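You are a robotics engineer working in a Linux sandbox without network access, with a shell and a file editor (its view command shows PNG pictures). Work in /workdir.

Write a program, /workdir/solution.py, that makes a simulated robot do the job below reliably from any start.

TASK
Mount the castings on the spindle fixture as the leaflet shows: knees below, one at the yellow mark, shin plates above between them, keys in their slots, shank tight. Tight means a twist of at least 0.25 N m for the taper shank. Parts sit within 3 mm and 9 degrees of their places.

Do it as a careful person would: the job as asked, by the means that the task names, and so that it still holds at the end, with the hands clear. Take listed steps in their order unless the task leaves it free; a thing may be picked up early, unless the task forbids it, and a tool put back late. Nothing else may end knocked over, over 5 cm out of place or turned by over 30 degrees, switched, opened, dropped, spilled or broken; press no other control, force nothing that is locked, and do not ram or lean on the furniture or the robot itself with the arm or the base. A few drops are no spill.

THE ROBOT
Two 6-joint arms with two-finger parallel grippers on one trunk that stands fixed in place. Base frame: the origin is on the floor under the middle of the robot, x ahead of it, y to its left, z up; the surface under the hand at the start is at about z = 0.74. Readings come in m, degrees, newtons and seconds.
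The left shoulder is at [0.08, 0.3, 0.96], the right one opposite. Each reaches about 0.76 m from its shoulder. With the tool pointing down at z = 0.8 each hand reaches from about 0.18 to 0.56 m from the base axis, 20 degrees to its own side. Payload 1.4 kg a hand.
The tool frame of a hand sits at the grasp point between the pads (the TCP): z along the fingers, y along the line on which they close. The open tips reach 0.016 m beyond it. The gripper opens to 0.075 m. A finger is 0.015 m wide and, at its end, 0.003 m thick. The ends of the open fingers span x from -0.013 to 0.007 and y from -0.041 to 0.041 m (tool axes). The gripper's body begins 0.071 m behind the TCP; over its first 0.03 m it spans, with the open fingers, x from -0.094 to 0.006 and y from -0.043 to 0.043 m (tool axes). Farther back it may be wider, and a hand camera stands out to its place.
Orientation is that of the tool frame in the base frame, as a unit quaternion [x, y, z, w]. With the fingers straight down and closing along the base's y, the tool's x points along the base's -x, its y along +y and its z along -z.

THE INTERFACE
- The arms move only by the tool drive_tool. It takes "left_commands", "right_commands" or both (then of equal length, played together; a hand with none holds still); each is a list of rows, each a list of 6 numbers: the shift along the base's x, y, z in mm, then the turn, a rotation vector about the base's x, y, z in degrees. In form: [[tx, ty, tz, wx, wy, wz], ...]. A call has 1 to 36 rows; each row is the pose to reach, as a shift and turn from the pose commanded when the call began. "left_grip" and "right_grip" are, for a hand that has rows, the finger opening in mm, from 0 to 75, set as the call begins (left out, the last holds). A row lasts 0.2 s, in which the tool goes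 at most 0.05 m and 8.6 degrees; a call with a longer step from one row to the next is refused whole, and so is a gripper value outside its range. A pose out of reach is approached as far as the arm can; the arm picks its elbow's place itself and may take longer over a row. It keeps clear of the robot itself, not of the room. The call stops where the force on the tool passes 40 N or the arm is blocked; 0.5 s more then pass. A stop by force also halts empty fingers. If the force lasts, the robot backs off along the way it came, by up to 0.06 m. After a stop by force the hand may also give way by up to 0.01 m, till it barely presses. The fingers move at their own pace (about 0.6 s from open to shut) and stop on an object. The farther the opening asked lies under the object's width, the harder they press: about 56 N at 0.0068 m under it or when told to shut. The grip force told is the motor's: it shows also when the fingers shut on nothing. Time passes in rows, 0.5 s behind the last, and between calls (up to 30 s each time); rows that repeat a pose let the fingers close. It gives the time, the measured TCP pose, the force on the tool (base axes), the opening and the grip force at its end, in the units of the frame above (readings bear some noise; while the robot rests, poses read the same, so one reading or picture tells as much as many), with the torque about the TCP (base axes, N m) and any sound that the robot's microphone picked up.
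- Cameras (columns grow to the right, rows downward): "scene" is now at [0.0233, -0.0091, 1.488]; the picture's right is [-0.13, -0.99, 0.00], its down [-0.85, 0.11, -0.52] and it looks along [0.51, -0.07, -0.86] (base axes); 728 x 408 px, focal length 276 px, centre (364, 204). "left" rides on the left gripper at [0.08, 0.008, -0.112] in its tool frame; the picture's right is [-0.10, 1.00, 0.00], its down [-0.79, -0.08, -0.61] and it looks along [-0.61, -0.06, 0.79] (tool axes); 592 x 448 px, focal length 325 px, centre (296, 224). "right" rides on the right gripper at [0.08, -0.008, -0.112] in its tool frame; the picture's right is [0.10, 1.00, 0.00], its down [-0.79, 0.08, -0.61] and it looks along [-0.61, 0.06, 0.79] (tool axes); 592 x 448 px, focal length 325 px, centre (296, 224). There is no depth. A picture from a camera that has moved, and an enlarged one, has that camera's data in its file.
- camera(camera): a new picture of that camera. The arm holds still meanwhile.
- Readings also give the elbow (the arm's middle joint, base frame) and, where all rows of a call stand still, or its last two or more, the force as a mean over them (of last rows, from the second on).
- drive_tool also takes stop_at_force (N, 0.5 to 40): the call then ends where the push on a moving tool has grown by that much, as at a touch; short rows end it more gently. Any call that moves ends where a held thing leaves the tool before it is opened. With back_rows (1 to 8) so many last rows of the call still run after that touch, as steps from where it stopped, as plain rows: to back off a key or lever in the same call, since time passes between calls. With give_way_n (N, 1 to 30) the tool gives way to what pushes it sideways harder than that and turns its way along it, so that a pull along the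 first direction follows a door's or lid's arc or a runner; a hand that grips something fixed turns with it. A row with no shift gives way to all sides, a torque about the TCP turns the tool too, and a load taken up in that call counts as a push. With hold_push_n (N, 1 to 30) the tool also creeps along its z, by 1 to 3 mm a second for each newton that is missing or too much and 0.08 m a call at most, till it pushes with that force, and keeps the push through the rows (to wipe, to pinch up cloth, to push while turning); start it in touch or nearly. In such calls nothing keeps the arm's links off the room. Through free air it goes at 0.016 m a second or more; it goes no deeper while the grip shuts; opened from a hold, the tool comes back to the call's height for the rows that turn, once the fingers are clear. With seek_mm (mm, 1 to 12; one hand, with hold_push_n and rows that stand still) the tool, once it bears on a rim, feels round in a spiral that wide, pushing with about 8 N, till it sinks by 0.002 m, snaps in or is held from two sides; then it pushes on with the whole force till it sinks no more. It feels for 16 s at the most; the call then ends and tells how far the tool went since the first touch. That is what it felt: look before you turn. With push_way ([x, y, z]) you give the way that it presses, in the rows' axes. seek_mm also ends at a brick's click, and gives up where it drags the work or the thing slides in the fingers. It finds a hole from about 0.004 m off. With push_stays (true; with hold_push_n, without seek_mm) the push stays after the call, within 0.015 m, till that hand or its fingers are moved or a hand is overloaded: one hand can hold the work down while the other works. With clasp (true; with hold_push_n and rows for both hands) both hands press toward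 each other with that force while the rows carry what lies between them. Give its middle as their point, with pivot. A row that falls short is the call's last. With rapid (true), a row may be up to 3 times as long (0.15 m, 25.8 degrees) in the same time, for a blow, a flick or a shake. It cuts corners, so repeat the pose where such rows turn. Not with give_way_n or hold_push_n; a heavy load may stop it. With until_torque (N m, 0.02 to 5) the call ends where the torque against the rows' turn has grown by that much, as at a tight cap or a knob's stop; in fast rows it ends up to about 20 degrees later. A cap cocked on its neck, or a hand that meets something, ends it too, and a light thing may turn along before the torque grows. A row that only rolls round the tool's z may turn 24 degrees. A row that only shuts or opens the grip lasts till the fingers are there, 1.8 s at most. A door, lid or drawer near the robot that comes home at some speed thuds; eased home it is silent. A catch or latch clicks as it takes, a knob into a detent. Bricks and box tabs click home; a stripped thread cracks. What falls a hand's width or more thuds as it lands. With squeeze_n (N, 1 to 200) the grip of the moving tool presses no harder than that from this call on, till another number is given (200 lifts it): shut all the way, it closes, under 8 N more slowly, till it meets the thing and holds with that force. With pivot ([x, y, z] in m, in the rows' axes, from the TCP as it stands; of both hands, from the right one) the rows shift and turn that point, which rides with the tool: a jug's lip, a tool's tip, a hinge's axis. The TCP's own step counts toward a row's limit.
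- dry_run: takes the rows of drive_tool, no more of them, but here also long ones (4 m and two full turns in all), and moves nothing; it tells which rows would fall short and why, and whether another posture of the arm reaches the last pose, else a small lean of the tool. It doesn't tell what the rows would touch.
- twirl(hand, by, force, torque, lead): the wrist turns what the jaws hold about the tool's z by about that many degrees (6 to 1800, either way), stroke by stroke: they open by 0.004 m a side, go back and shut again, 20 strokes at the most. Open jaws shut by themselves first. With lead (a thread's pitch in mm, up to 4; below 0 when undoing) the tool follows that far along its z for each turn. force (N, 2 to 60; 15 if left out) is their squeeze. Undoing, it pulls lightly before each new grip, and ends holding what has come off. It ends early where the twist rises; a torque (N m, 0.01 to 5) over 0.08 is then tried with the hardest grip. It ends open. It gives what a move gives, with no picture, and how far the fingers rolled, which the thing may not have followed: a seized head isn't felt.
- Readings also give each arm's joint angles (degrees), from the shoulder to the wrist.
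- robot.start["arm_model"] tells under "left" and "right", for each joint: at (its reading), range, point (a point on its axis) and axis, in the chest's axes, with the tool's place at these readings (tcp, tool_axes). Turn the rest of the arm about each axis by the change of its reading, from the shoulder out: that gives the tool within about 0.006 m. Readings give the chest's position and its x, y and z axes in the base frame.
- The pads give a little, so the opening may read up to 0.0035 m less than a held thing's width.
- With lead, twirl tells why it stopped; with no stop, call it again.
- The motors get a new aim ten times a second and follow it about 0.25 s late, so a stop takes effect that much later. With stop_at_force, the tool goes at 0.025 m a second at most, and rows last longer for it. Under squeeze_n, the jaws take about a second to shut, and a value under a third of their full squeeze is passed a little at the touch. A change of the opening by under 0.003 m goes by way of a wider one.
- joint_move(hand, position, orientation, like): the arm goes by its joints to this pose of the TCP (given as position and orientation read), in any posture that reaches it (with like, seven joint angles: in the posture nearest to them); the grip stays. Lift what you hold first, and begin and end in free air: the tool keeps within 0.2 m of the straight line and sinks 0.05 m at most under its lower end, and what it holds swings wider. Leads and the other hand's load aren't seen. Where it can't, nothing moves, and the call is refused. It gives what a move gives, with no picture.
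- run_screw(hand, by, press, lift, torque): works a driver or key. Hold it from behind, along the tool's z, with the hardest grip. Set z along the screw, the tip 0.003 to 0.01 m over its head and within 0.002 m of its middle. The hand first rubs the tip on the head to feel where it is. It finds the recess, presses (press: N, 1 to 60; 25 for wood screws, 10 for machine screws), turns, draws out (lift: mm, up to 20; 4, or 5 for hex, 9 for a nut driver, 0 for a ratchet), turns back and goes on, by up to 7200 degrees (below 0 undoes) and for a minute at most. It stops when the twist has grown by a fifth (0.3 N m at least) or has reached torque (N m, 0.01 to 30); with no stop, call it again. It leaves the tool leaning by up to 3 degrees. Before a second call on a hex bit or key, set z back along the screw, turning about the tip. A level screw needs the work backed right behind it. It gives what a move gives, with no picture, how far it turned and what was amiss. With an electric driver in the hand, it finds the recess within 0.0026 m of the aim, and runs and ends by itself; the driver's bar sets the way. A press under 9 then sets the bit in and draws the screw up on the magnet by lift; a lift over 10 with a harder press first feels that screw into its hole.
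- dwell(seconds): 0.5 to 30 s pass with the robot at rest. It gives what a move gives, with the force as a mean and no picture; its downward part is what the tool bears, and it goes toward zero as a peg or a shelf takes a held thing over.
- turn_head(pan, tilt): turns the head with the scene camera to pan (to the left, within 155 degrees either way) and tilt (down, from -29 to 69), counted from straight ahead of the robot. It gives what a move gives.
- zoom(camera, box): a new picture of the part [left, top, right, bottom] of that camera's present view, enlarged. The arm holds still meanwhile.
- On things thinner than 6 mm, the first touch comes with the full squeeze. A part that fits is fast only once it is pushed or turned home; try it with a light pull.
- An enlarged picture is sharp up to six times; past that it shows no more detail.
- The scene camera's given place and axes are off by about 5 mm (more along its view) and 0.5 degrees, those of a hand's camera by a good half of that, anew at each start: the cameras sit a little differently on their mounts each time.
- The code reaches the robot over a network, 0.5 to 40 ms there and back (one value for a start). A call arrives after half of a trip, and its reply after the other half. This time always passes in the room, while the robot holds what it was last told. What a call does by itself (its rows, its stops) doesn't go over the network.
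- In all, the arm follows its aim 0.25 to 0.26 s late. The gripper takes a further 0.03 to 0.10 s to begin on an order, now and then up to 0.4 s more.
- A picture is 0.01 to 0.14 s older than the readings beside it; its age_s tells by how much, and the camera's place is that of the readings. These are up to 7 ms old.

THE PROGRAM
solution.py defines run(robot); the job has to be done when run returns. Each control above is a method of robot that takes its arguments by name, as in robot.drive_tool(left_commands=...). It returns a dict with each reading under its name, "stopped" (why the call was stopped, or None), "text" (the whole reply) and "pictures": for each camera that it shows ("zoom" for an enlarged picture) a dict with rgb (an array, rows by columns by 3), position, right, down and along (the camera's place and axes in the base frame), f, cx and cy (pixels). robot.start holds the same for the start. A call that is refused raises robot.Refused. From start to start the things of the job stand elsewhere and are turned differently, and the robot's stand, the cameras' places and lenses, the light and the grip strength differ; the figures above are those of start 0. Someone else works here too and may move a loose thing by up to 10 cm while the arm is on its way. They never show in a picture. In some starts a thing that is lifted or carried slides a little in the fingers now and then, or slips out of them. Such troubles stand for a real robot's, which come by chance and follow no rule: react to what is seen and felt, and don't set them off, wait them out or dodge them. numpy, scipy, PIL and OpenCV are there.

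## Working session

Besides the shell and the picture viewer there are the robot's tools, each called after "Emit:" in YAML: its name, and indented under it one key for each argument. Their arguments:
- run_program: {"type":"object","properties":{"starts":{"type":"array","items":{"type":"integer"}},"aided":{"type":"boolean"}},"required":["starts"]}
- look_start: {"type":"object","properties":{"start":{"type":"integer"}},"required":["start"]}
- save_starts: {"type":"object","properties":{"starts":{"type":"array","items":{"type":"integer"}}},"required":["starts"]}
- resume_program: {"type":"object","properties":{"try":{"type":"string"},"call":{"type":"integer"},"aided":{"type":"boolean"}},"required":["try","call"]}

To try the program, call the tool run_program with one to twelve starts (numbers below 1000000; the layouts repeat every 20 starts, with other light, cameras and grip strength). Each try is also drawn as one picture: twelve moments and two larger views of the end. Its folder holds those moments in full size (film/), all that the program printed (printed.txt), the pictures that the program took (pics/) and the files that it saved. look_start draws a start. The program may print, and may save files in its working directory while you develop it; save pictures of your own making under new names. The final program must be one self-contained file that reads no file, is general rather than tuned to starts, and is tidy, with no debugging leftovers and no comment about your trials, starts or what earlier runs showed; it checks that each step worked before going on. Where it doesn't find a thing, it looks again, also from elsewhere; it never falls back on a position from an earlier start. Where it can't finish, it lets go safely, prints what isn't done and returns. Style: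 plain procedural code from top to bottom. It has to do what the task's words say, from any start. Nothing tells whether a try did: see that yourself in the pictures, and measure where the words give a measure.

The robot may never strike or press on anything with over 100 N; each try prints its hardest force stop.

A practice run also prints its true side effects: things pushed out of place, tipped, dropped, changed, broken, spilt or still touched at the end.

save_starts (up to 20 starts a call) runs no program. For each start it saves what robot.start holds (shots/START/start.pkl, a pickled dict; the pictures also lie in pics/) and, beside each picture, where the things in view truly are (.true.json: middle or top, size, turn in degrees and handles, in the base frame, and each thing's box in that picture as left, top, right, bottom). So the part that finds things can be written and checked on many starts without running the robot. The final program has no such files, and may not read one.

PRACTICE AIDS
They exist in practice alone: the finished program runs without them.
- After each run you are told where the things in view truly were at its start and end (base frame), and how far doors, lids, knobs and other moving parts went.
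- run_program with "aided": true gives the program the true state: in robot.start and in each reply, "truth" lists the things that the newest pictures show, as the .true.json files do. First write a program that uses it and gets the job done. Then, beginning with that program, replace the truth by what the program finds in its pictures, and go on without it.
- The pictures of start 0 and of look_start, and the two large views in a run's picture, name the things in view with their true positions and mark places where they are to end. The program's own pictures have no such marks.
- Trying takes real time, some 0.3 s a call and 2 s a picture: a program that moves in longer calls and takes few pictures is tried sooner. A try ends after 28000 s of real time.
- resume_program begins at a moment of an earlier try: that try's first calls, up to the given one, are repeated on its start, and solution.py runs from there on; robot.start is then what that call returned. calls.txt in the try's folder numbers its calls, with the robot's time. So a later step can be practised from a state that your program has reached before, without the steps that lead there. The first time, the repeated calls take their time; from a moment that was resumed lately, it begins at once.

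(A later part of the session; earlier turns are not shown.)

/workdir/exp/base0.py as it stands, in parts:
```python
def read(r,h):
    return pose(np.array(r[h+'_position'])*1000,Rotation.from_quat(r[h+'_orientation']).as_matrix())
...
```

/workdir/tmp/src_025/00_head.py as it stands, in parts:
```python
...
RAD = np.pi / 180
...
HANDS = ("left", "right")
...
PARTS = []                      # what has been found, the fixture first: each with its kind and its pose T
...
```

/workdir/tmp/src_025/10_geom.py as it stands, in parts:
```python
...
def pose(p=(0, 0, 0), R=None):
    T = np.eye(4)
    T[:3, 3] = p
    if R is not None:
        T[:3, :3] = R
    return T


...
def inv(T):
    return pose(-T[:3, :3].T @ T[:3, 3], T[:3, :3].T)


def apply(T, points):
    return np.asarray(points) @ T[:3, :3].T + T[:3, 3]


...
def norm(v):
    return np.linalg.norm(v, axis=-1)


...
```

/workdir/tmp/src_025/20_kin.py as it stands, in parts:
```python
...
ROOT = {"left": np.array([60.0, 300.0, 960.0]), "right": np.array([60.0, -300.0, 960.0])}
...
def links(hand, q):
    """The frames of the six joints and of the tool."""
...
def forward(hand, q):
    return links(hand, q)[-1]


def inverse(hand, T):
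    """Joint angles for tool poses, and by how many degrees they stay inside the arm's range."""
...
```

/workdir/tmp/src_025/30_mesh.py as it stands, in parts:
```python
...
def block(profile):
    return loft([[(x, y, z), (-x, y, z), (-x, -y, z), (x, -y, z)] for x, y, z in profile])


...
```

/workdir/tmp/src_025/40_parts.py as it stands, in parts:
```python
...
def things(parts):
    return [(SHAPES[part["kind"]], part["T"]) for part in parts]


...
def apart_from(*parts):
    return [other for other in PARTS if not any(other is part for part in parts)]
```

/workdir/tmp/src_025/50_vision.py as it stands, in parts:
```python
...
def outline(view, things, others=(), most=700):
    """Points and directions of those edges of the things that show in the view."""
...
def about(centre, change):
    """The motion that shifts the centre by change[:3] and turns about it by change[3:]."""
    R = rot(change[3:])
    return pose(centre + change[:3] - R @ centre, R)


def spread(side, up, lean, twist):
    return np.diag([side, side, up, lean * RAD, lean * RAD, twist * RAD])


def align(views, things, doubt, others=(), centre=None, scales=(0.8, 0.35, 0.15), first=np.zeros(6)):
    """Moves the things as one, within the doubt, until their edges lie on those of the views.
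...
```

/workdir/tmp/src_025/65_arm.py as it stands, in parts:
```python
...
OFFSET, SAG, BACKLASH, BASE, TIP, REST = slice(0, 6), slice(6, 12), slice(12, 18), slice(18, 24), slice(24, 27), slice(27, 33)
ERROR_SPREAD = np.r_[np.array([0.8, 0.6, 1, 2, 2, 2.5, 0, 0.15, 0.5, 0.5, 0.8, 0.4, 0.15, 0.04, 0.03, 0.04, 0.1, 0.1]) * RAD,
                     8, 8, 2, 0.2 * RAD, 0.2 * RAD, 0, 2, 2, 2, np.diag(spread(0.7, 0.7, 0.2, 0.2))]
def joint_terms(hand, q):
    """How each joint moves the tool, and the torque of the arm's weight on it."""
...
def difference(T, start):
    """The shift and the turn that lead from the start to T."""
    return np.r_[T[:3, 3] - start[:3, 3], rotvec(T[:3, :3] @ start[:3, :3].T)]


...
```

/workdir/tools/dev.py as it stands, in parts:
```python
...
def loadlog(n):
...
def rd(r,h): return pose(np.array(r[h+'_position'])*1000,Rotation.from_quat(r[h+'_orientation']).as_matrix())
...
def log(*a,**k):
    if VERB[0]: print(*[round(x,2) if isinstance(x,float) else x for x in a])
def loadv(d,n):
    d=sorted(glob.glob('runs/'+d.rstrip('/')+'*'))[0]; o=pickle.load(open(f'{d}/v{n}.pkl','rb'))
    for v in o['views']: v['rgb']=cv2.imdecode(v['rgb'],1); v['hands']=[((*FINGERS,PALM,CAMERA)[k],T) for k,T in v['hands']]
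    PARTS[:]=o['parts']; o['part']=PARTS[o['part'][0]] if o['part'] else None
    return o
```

View /workdir/tmp/a.png

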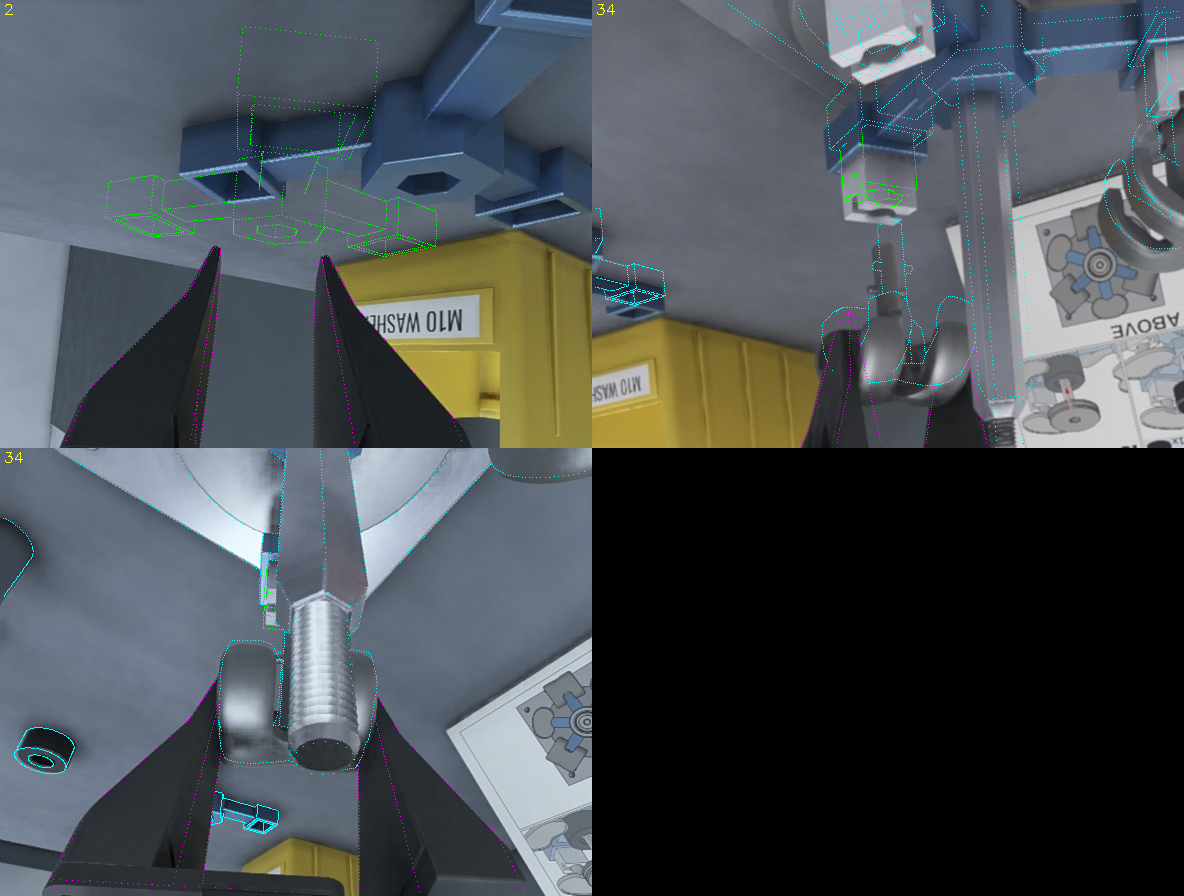

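```bash
cd /workdir && cat > tmp/q.py <<'E'
exec(open('/workdir/tools/dev.py').read())
import re
np.set_printoptions(precision=1)
for d in sorted(glob.glob('runs/025*')):
    S=sorted(glob.glob(d+'/state*.pkl'),key=lambda x:int(x.split('state')[1][:-4]))
    for h in HANDS:
        r=[]
        for l in open(d+'/log.txt'):
            if ' bearings '+h in l:
                x=[float(v) for v in re.findall(r'-?\d+\.?\d*',l)]; r.append((x[0],x[2],norm(np.array(x[3:6])),x[-1]))
        r=np.array(r)[5:]; 
        print(d[-2:],h,'share pct',np.percentile(r[:,1],[2,10,50]).round(2).tolist(),'shift/reach',np.percentile(r[:,2]/r[:,3],[50,90,100]).round(2).tolist(),'shift',np.percentile(r[:,2],[50,90,100]))
        for s in (S[0],S[-1]):
            A=pickle.load(open(s,'rb'))[2]; print('    ',(A[h]['error']/(ERROR_SPREAD+1e-9))[:27])
E
timeout 100 python3 tmp/q.py; grep "bearings left" runs/025_start38/log.txt | sed -n 6,40p | cut -c1-100
```

```text
32 left share pct [0.45, 0.51, 0.57] shift/reach [0.24, 0.54, 0.88] shift [1.1 2.8 4.2]
     [ 0.1 -0.2 -0.  -0.1  0.6 -2.   0.   0.1  0.2  0.1 -0.2  0.   0.5 -0.  -0.1  0.1 -0.3  0.6  0.8 -0.   0.4  0.2 -0.4  0.   0.5  0.2 -0.8]
     [-0.2  0.5  0.4  0.   0.5 -2.1  0.   0.2  0.1  0.4  0.1  0.   0.8  0.9 -1.  -0.8 -0.1  0.3  0.9 -0.2 -1.   0.7 -4.5  0.   0.3 -0.  -0.5]
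32 right share pct [0.43, 0.51, 0.56] shift/reach [0.22, 0.4, 0.62] shift [0.8 2.5 8.3]
     [-0.6  0.6 -0.4  1.  -0.7  0.6  0.   0.2  0.1  1.1  0.5  0.   0.7  0.  -0.1  0.4  0.7 -0.   2.   0.1  0.5 -0.1  0.3  0.   0.3 -0.4 -0.6]
     [ 0.   0.4 -0.5  1.2 -0.9  0.9  0.   0.1  0.1  0.6  1.6  0.   0.7  0.6 -0.5  0.7 -0.6 -0.3  2.5 -0.4 -0.3 -1.6 -1.7  0.   1.3  0.2  0.5]
34 left share pct [0.53, 0.56, 0.61] shift/reach [0.24, 0.43, 0.68] shift [1.  2.3 4.6]
     [-0.4 -0.  -0.2 -0.6 -0.6  0.7  0.   0.1  0.1  0.2  0.1 -0.   0.   0.1 -0.1  0.2  0.2  0.  -0.6  0.3  0.2  0.1 -0.2  0.   0.6 -0.3 -0.7]
     [-0.1  0.9 -0.3 -0.8 -0.8  0.8  0.  -0.   0.   0.2  0.5  0.   0.7  0.5  0.2  0.5 -0.1  0.8 -0.7  0.5  0.   2.1 -2.   0.   0.5  0.  -0.4]
34 right share pct [0.53, 0.55, 0.61] shift/reach [0.22, 0.39, 0.59] shift [0.5 2.2 3.9]
     [-0.5 -0.2 -0.1 -0.1  0.4 -1.1  0.   0.1  0.1  0.5 -0.2 -0.   0.3 -0.  -0.1  0.3 -0.3  0.3 -0.5  0.4  0.3  0.1 -0.2  0.   0.8 -0.1 -0.6]
     [-0.5  0.9  0.2 -0.2  0.4 -1.   0.   0.2 -0.1  0.7 -1.   0.   0.5  1.  -0.5  0.1  0.6  1.3 -0.4  0.2 -0.6  0.1 -2.8  0.   0.9  0.9 -0.7]
38 left share pct [0.28, 0.49, 0.56] shift/reach [0.25, 0.59, 1.05] shift [0.8 3.4 8.3]
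     [-0.1  1.6 -0.4  2.1 -0.1 -0.7  0.   0.7 -0.6  0.3  0.  -0.   1.1  0.4 -0.1 -0.  -0.  -0.   1.4  0.1 -0.5  0.2  0.5  0.   0.2 -0.6  0.9]
     [-0.1  0.7 -0.5  2.2 -0.5 -0.7  0.   0.2 -0.1  0.6  1.4 -0.1  1.   0.9 -0.1  0.   0.8 -0.4  2.4 -0.5 -3.3  0.4 -2.4  0.  -0.2 -0.6 -0.7]
38 right share pct [0.48, 0.52, 0.59] shift/reach [0.21, 0.37, 0.74] shift [ 0.9  2.1 10.9]
     [-0.9  0.5 -0.   0.9 -0.2  0.4  0.  -0.   0.   0.2 -0.3 -0.   0.5 -0.   0.   0.1 -0.4  0.6  1.3 -0.7  0.1  0.2 -0.1  0.   0.8 -0.1 -0.3]
     [-0.5  0.5 -0.2  1.  -0.2  0.6  0.   0.3  0.1  0.4 -0.4  0.   0.8  0.5  0.1  0.4  0.3  0.6  1.4 -0.8 -2.7 -1.2 -5.   0.   0.3 -0.1 -1.1]
39 left share pct [0.36, 0.48, 0.54] shift/reach [0.24, 0.48, 1.49] shift [0.9 2.8 6.5]
     [ 0.7 -0.  -0.1  0.3  0.8  0.   0.   0.1  0.1  0.5  0.4 -0.   0.1 -0.  -0.1  0.2  0.6  1.   1.5 -0.   0.6  0.2 -0.4  0.   1.4 -0.2 -1.3]
     [ 0.8 -0.4  0.2  0.1  0.5  0.2  0.   0.2  0.1  0.   2.7 -0.   0.6  1.  -0.2  1.5 -0.1  0.6  1.7  0.3  0.7  1.9 -1.3  0.   0.9 -0.5 -0.5]
39 right share pct [0.43, 0.49, 0.56] shift/reach [0.26, 0.48, 0.72] shift [1.1 2.4 3.7]
     [-0.   0.4 -0.1  1.5  0.5  1.1  0.   0.1  0.1  0.3  0.3 -0.   0.7  0.  -0.1  0.1  0.4  0.3  2.4  0.1  0.5 -0.1 -0.   0.   1.1 -0.3 -1. ]
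     [ 0.1  0.1  0.1  1.6  0.3  1.1  0.   0.2  0.   0.7  0.3  0.   0.8  0.9 -0.6 -0.2  0.8  0.9  2.7 -0.1 -1.3 -1.3 -2.6  0.   1.1  0.6 -0.3]
42 80 bearings left 0.55 [-1. 1.3 -2. ] [ 0.3 -0.1 0.1] reach 8.76
62 110 bearings left 0.63 [ 1.5 0.5 -2.1] [0. 0.1 0.4] reach 3.97
72 130 bearings left 0.52 [ 0.4 6.4 -4.7] [-0.3 -0.8 0.2] reach 12.22
82 145 bearings left 0.56 [-1.6 -0.7 -2.3] [0.4 0.2 0.8] reach 6.17
93 161 bearings left 0.63 [ 1.5 -0.9 -0.5] [0.3 0.1 0.5] reach 5.67
105 200 bearings left 0.68 [-1.4 -0.8 -0.7] [-0.2 -0.1 -0. ] reach 6.46
115 210 bearings left 0.67 [ 0. 0.3 -0.3] [0. 0.1 0.1] reach 2.62
126 230 bearings left 0.28 [-0.4 -0.4 -0.6] [ 0.2 0. -0.2] reach 8.16
139 253 bearings left 0.46 [0.1 0.6 4.8] [-0.2 -0.4 -0.1] reach 8.15
139 253 bearings left 0.52 [-0.3 -0.5 -0.2] [ 0.1 0.3 -0.2] reach 2.62
149 279 bearings left 0.53 [ 1.6 4.9 -2. ] [ 0.6 -0.4 -0.1] reach 6.73
157 296 bearings left 0.65 [-2. 2.2 0.2] [ 0.1 0.3 -0.3] reach 5.45
168 308 bearings left 0.6 [-1.8 0.3 -1. ] [ 0.1 0.3 -0.1] reach 4.9
171 317 bearings left 0.6 [ 3.3 0.2 -1. ] [ 0.5 -0.4 0.2] reach 5.83
180 332 bearings left 0.6 [ 1.6 -1.3 0.2] [-0.1 -0.2 -0.3] reach 5.1
192 344 bearings left 0.64 [-0.2 -0.9 -0.9] [ 0.2 0.1 -0.9] reach 4.58
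192 344 bearings left 0.65 [ 0.3 -0.3 -0.1] [ 0. -0. 0.] reach 1.9
194 354 bearings left 0.56 [ 0. 4.5 -0.8] [-0. -0.3 -0. ] reach 5.4
207 379 bearings left 0.58 [-1. 1.7 2.2] [-0. 0.1 -0.3] reach 4.99
218 390 bearings left 0.61 [-1.6 -0. -1.5] [ 0.2 0.3 -0.1] reach 4.88
231 422 bearings left 0.28 [ 1.3 -3.9 3.1] [-0.8 -0.4 0.2] reach 6.99
238 443 bearings left 0.24 [ 0.5 -3.6 1.7] [-0.4 -0.2 -0.2] reach 7.21
251 474 bearings left 0.49 [ 1. -0.8 3.1] [ 0.2 -0.3 -0.2] reach 8.07
254 478 bearings left 0.47 [ 0.5 2.5 -0.6] [ 0.1 -0. 0.2] reach 7.98
257 480 bearings left 0.49 [-7.1 1.2 -4.1] [ 0.1 0.7 -0.3] reach 7.89
262 488 bearings left 0.6 [-1. 0.5 -1.2] [ 0.1 0.3 -0.2] reach 6.26
272 506 bearings left 0.5 [-3.4 1.6 -3.8] [ 0.1 0.7 -0.2] reach 8.81
275 511 bearings left 0.63 [1.6 2.3 1. ] [ 0.5 -0.4 0.2] reach 6.37
278 515 bearings left 0.55 [ 0.5 -0.2 2.6] [-0. -0.2 -0.2] reach 6.93
281 541 bearings left 0.59 [-1.2 -1.1 -1.2] [0.5 0.1 0.1] reach 4.71
290 558 bearings left 0.65 [ 0.1 -0.6 0.5] [ 0. 0.1 -0. ] reach 4.71
301 569 bearings left 0.6 [ 0.7 -0. 0.3] [0.1 0.1 0.1] reach 4.59
312 598 bearings left 0.55 [ 0.1 -0. 0.7] [-0. -0.1 0.1] reach 5.66
320 607 bearings left 0.56 [0.5 0.2 0.2] [ 0.1 -0. -0.1] reach 2.28
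322 616 bearings left 0.57 [-4.1 0.3 -0.4] [0.2 0.2 0.4] reach 5.91
```

```bash
cd /workdir && tail -8 tools/dev.py; cat > tmp/cal.py <<'E'
exec(open('/workdir/tools/dev.py').read())
from multiprocessing import Pool
def f(s):
    d='025_start%d'%s; L=loadlog((25,s)); reads={}; play={h:np.zeros(6) for h in HANDS}; prev=None
    for n,name,kw,o,dt in L:
        if 'left_position' in o:
            cur={h:rd(o,h) for h in HANDS}
            if prev:
                for h in HANDS: play[h]=np.clip(play[h]-(inverse(h,cur[h])[0]-inverse(h,prev[h])[0])/(0.3*RAD),-1,1)
            prev=cur
        reads[n]=(cur,dict(play))
    A=pickle.load(open(f'runs/{d}/state23.pkl','rb'))[2]; out=[]; done=set()
    for l in open(f'runs/{d}/log.txt'):
        w=l.split()
        if len(w)>3 and w[2]=='measure' and w[0] not in done:
            done.add(w[0]); o=loadv(d,w[-1][1:])
            if len(o['views'])>2: continue
            for v in o['views']:
                h=HANDS[int(np.argmin([norm((v['hands'][k][1]@A[HANDS[k//3]]['mount'])[:3,3]-v['T'][:3,3]) for k in (2,5)]))]
                lm=[p for p in PARTS if p['mounted']]; ot=things(apart_from(*lm))
                if len(outline(v,things(lm),ot+v['hands'],700)[0])<300: continue
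                c=v['T'][:3,3]; cc=PARTS[0]['T'][:3,3]+60*Z
                D,share,firm=align([v],things(lm),spread(4,4,1.5,1.5),ot,cc,(2.6,1.3,0.6,0.3,0.3))
                if share>0.48: out.append(dict(h=h,read=reads[int(w[0])][0][h],play=reads[int(w[0])][1][h],tool=inv(D)@v['T']@inv(A[h]['mount']),firm=firm,centre=cc,n=int(w[0])))
    pickle.dump(out,open(f'tmp/cal{s}.pkl','wb')); return len(out)
print(Pool(2).map(f,(32,34,38,39)))
E
time timeout 500 python3 tmp/cal.py
```

```text
VERB=[0]
def log(*a,**k):
    if VERB[0]: print(*[round(x,2) if isinstance(x,float) else x for x in a])
def loadv(d,n):
    d=sorted(glob.glob('runs/'+d.rstrip('/')+'*'))[0]; o=pickle.load(open(f'{d}/v{n}.pkl','rb'))
    for v in o['views']: v['rgb']=cv2.imdecode(v['rgb'],1); v['hands']=[((*FINGERS,PALM,CAMERA)[k],T) for k,T in v['hands']]
    PARTS[:]=o['parts']; o['part']=PARTS[o['part'][0]] if o['part'] else None
    return o
[103, 97, 120, 96]
real	0m17.401s
user	0m29.647s
sys	0m3.206s
```

```bash
cd /workdir && cat > tmp/cal2.py <<'E'
exec(open('/workdir/tools/dev.py').read())
from scipy.optimize import least_squares
np.set_printoptions(precision=1)
# extras: name -> (link index after which, 6-vector unit, sigma)
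EX={}
for li,ln in enumerate(('root','j1','j2','j3','j4','j5','j6','tool')):
    for k,a in enumerate(('x','y','z','rx','ry','rz')): EX[ln+'.'+a]=(li,np.eye(6)[k]*(3 if k<3 else 0.5*RAD))
def model(o,e):
    h=o['h']; q=o['q']+e[OFFSET]+e[SAG]*o['tq']+e[BACKLASH]*o['play']
    return about(ROOT[h],e[BASE])@forward(h,q)@pose(e[TIP])
def res(o,T):
    D=T@inv(o['tool']); return np.r_[apply(D,o['centre'])-o['centre'],cv2.Rodrigues(D[:3,:3])[0].ravel()]
sets=[]
for s in (32,34,38,39):
    O=pickle.load(open(f'tmp/cal{s}.pkl','rb'))
    for h in HANDS:
        os_=[]
        for o in O:
            if o['h']==h and not(os_ and norm(difference(o['read'],os_[-1]['read'])[:3])<3): os_.append(o)
        for o in os_:
            o['q']=inverse(h,o['read'])[0]; o['tq']=joint_terms(h,o['q'])[1]
            o['W']=np.linalg.cholesky(np.linalg.inv(np.linalg.inv(o['firm'])+spread(.6,.6,.15,.15)**2)).T
        sp=ERROR_SPREAD[:27]
        r=least_squares(lambda x:np.r_[np.concatenate([o['W']@res(o,model(o,x*sp)) for o in os_]),x],np.zeros(27),max_nfev=6)
        cols={}
        for name,(li,u) in EX.items():
            c=[]
            for o in os_:
                F=([pose(ROOT[h])]+links(h,o['q']))[li]; w=F[:3,:3]@u[3:]
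                c.append(o['W']@np.r_[F[:3,:3]@u[:3]+np.cross(w,o['centre']-F[:3,3]),w])
            cols[name]=np.concatenate(c)
        for j,a in enumerate(('rz','ry','ry','ry','rx','rz')):
            base=cols['j%d.%s'%(j+1,a)]; qq=np.repeat([o['q'][j] for o in os_],6)
            cols['gain%d'%(j+1)]=base*(qq-qq.mean())*2; cols['sq%d'%(j+1)]=base*(qq-qq.mean())**2*2
        raw=np.array([res(o,model(o,r.x*sp)) for o in os_])
        print(s,h,len(os_),'chi2/n %.2f'%(2*r.cost/len(os_)/6),'rms',raw.std(0)/(1,1,1,RAD,RAD,RAD),'base',r.x[18:24])
        sets.append((r.fun,r.jac,cols))
pickle.dump(sets,open('tmp/sets.pkl','wb'))
def fit(names):
    tot=0; xs=[]
    for f,J,cols in sets:
        C=np.array([np.r_[cols[n],np.zeros(27)] for n in names]).T
        A=np.block([[J,C],[np.zeros((len(names),27)),np.eye(len(names))]]); b=np.r_[f,np.zeros(len(names))]
        x=np.linalg.lstsq(A,-b,rcond=None)[0]; tot+=((A@x+b)**2).sum(); xs.append(x[27:])
    return tot,np.array(xs)
names=[]; print(sum((f**2).sum() for f,_,_ in sets))
for _ in range(6):
    sc=sorted((fit(names+[n])[0],n) for n in sets[0][2] if n not in names); names.append(sc[0][1]); print([(round(a),b) for a,b in sc[:5]])
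for n,x in zip(names,fit(names)[1].T): print(n,x)
E
time timeout 560 python3 tmp/cal2.py
```

```text
32 left 44 chi2/n 3.62 rms [1.2 0.9 0.9 0.4 0.4 0.5] base [ 0.9 -0.3 -2.2  0.3 -4.5 -0. ]
32 right 30 chi2/n 2.87 rms [0.8 1.1 0.7 0.3 0.4 0.5] base [ 2.5 -0.6 -1.9 -1.2 -2.3 -0. ]
34 left 38 chi2/n 2.31 rms [1.1 1.  0.7 0.3 0.4 0.3] base [-0.6  0.5 -0.9  1.2 -3.  -0. ]
34 right 27 chi2/n 3.10 rms [1.6 1.3 1.1 0.3 0.5 0.3] base [-0.6  0.4 -0.6  1.3 -3.8 -0. ]
38 left 40 chi2/n 1.85 rms [1.1 1.5 0.8 0.2 0.2 0.3] base [ 2.4 -0.5 -3.   0.3 -1.9  0. ]
38 right 47 chi2/n 2.37 rms [1.1 1.  0.8 0.3 0.4 0.3] base [ 1.4 -0.9 -2.1 -1.9 -4.3 -0. ]
39 left 28 chi2/n 2.76 rms [0.9 1.4 0.9 0.3 0.4 0.5] base [ 1.5  0.3 -1.6 -0.1 -2.1 -0. ]
39 right 38 chi2/n 5.23 rms [1.8 1.4 1.3 0.4 0.8 0.6] base [ 2.5 -0.1 -1.3 -0.9 -4.4 -0. ]
5268.458900465928
[(5115, 'gain1'), (5163, 'root.ry'), (5165, 'gain5'), (5182, 'j1.x'), (5183, 'gain6')]
[(5006, 'root.ry'), (5044, 'sq1'), (5050, 'tool.ry'), (5050, 'j4.z'), (5050, 'j2.z')]
[(4936, 'sq1'), (4937, 'gain5'), (4940, 'j4.z'), (4941, 'j2.z'), (4942, 'j6.ry')]
[(4870, 'j2.z'), (4874, 'j6.ry'), (4874, 'tool.ry'), (4879, 'gain3'), (4883, 'tool.rx')]
[(4805, 'j6.ry'), (4805, 'tool.ry'), (4815, 'gain4'), (4819, 'tool.rx'), (4819, 'gain5')]
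[(4749, 'gain5'), (4759, 'tool.rx'), (4760, 'j6.rx'), (4761, 'gain4'), (4762, 'j4.z')]
gain1 [-0.4  0.2 -0.3  0.1 -0.2  0.5 -0.1  0.2]
root.ry [-1.8 -1.  -1.3 -2.4 -0.9 -1.8 -0.8 -2. ]
sq1 [-0.2  0.4 -0.6 -0.1 -0.4  0.1 -0.1 -0.3]
j2.z [ 0.6  0.4 -0.   1.   0.6  0.6  0.5  0.4]
j6.ry [-0.6  0.1 -0.4  0.7  0.5 -0.3 -0.  -0.3]
gain5 [ 0.2 -0.3  1.   0.1  0.3 -0.1  0.6 -1. ]
real	0m6.294s
user	0m6.228s
sys	0m0.044s
```

```bash
cd /workdir; ls src tools; wc src/*
```

```text
src:
00_head.py
10_geom.py
20_kin.py
30_mesh.py
40_parts.py
45_hand.py
50_vision.py
55_find.py
60_plan.py
65_arm.py
70_look.py
80_act.py
85_screw.py
90_main.py

tools:
b.sh
cmds.py
crops.py
dev.py
ed.py
l.sh
lay.py
mk.sh
mont.py
pfit.py
s.sh
t_kin.py
truth.py
v.py
   22   142   868 src/00_head.py
   45   115   924 src/10_geom.py
   54   441  2779 src/20_kin.py
   51   307  2552 src/30_mesh.py
  105   835  5815 src/40_parts.py
   69   454  3634 src/45_hand.py
  179  1258  9226 src/50_vision.py
  167  1156  9208 src/55_find.py
  179  1479 10303 src/60_plan.py
  205  1400 10196 src/65_arm.py
  248  1588 12825 src/70_look.py
  302  1977 15450 src/80_act.py
   67   464  3670 src/85_screw.py
  111   572  4747 src/90_main.py
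 1804 12188 92197 total
```

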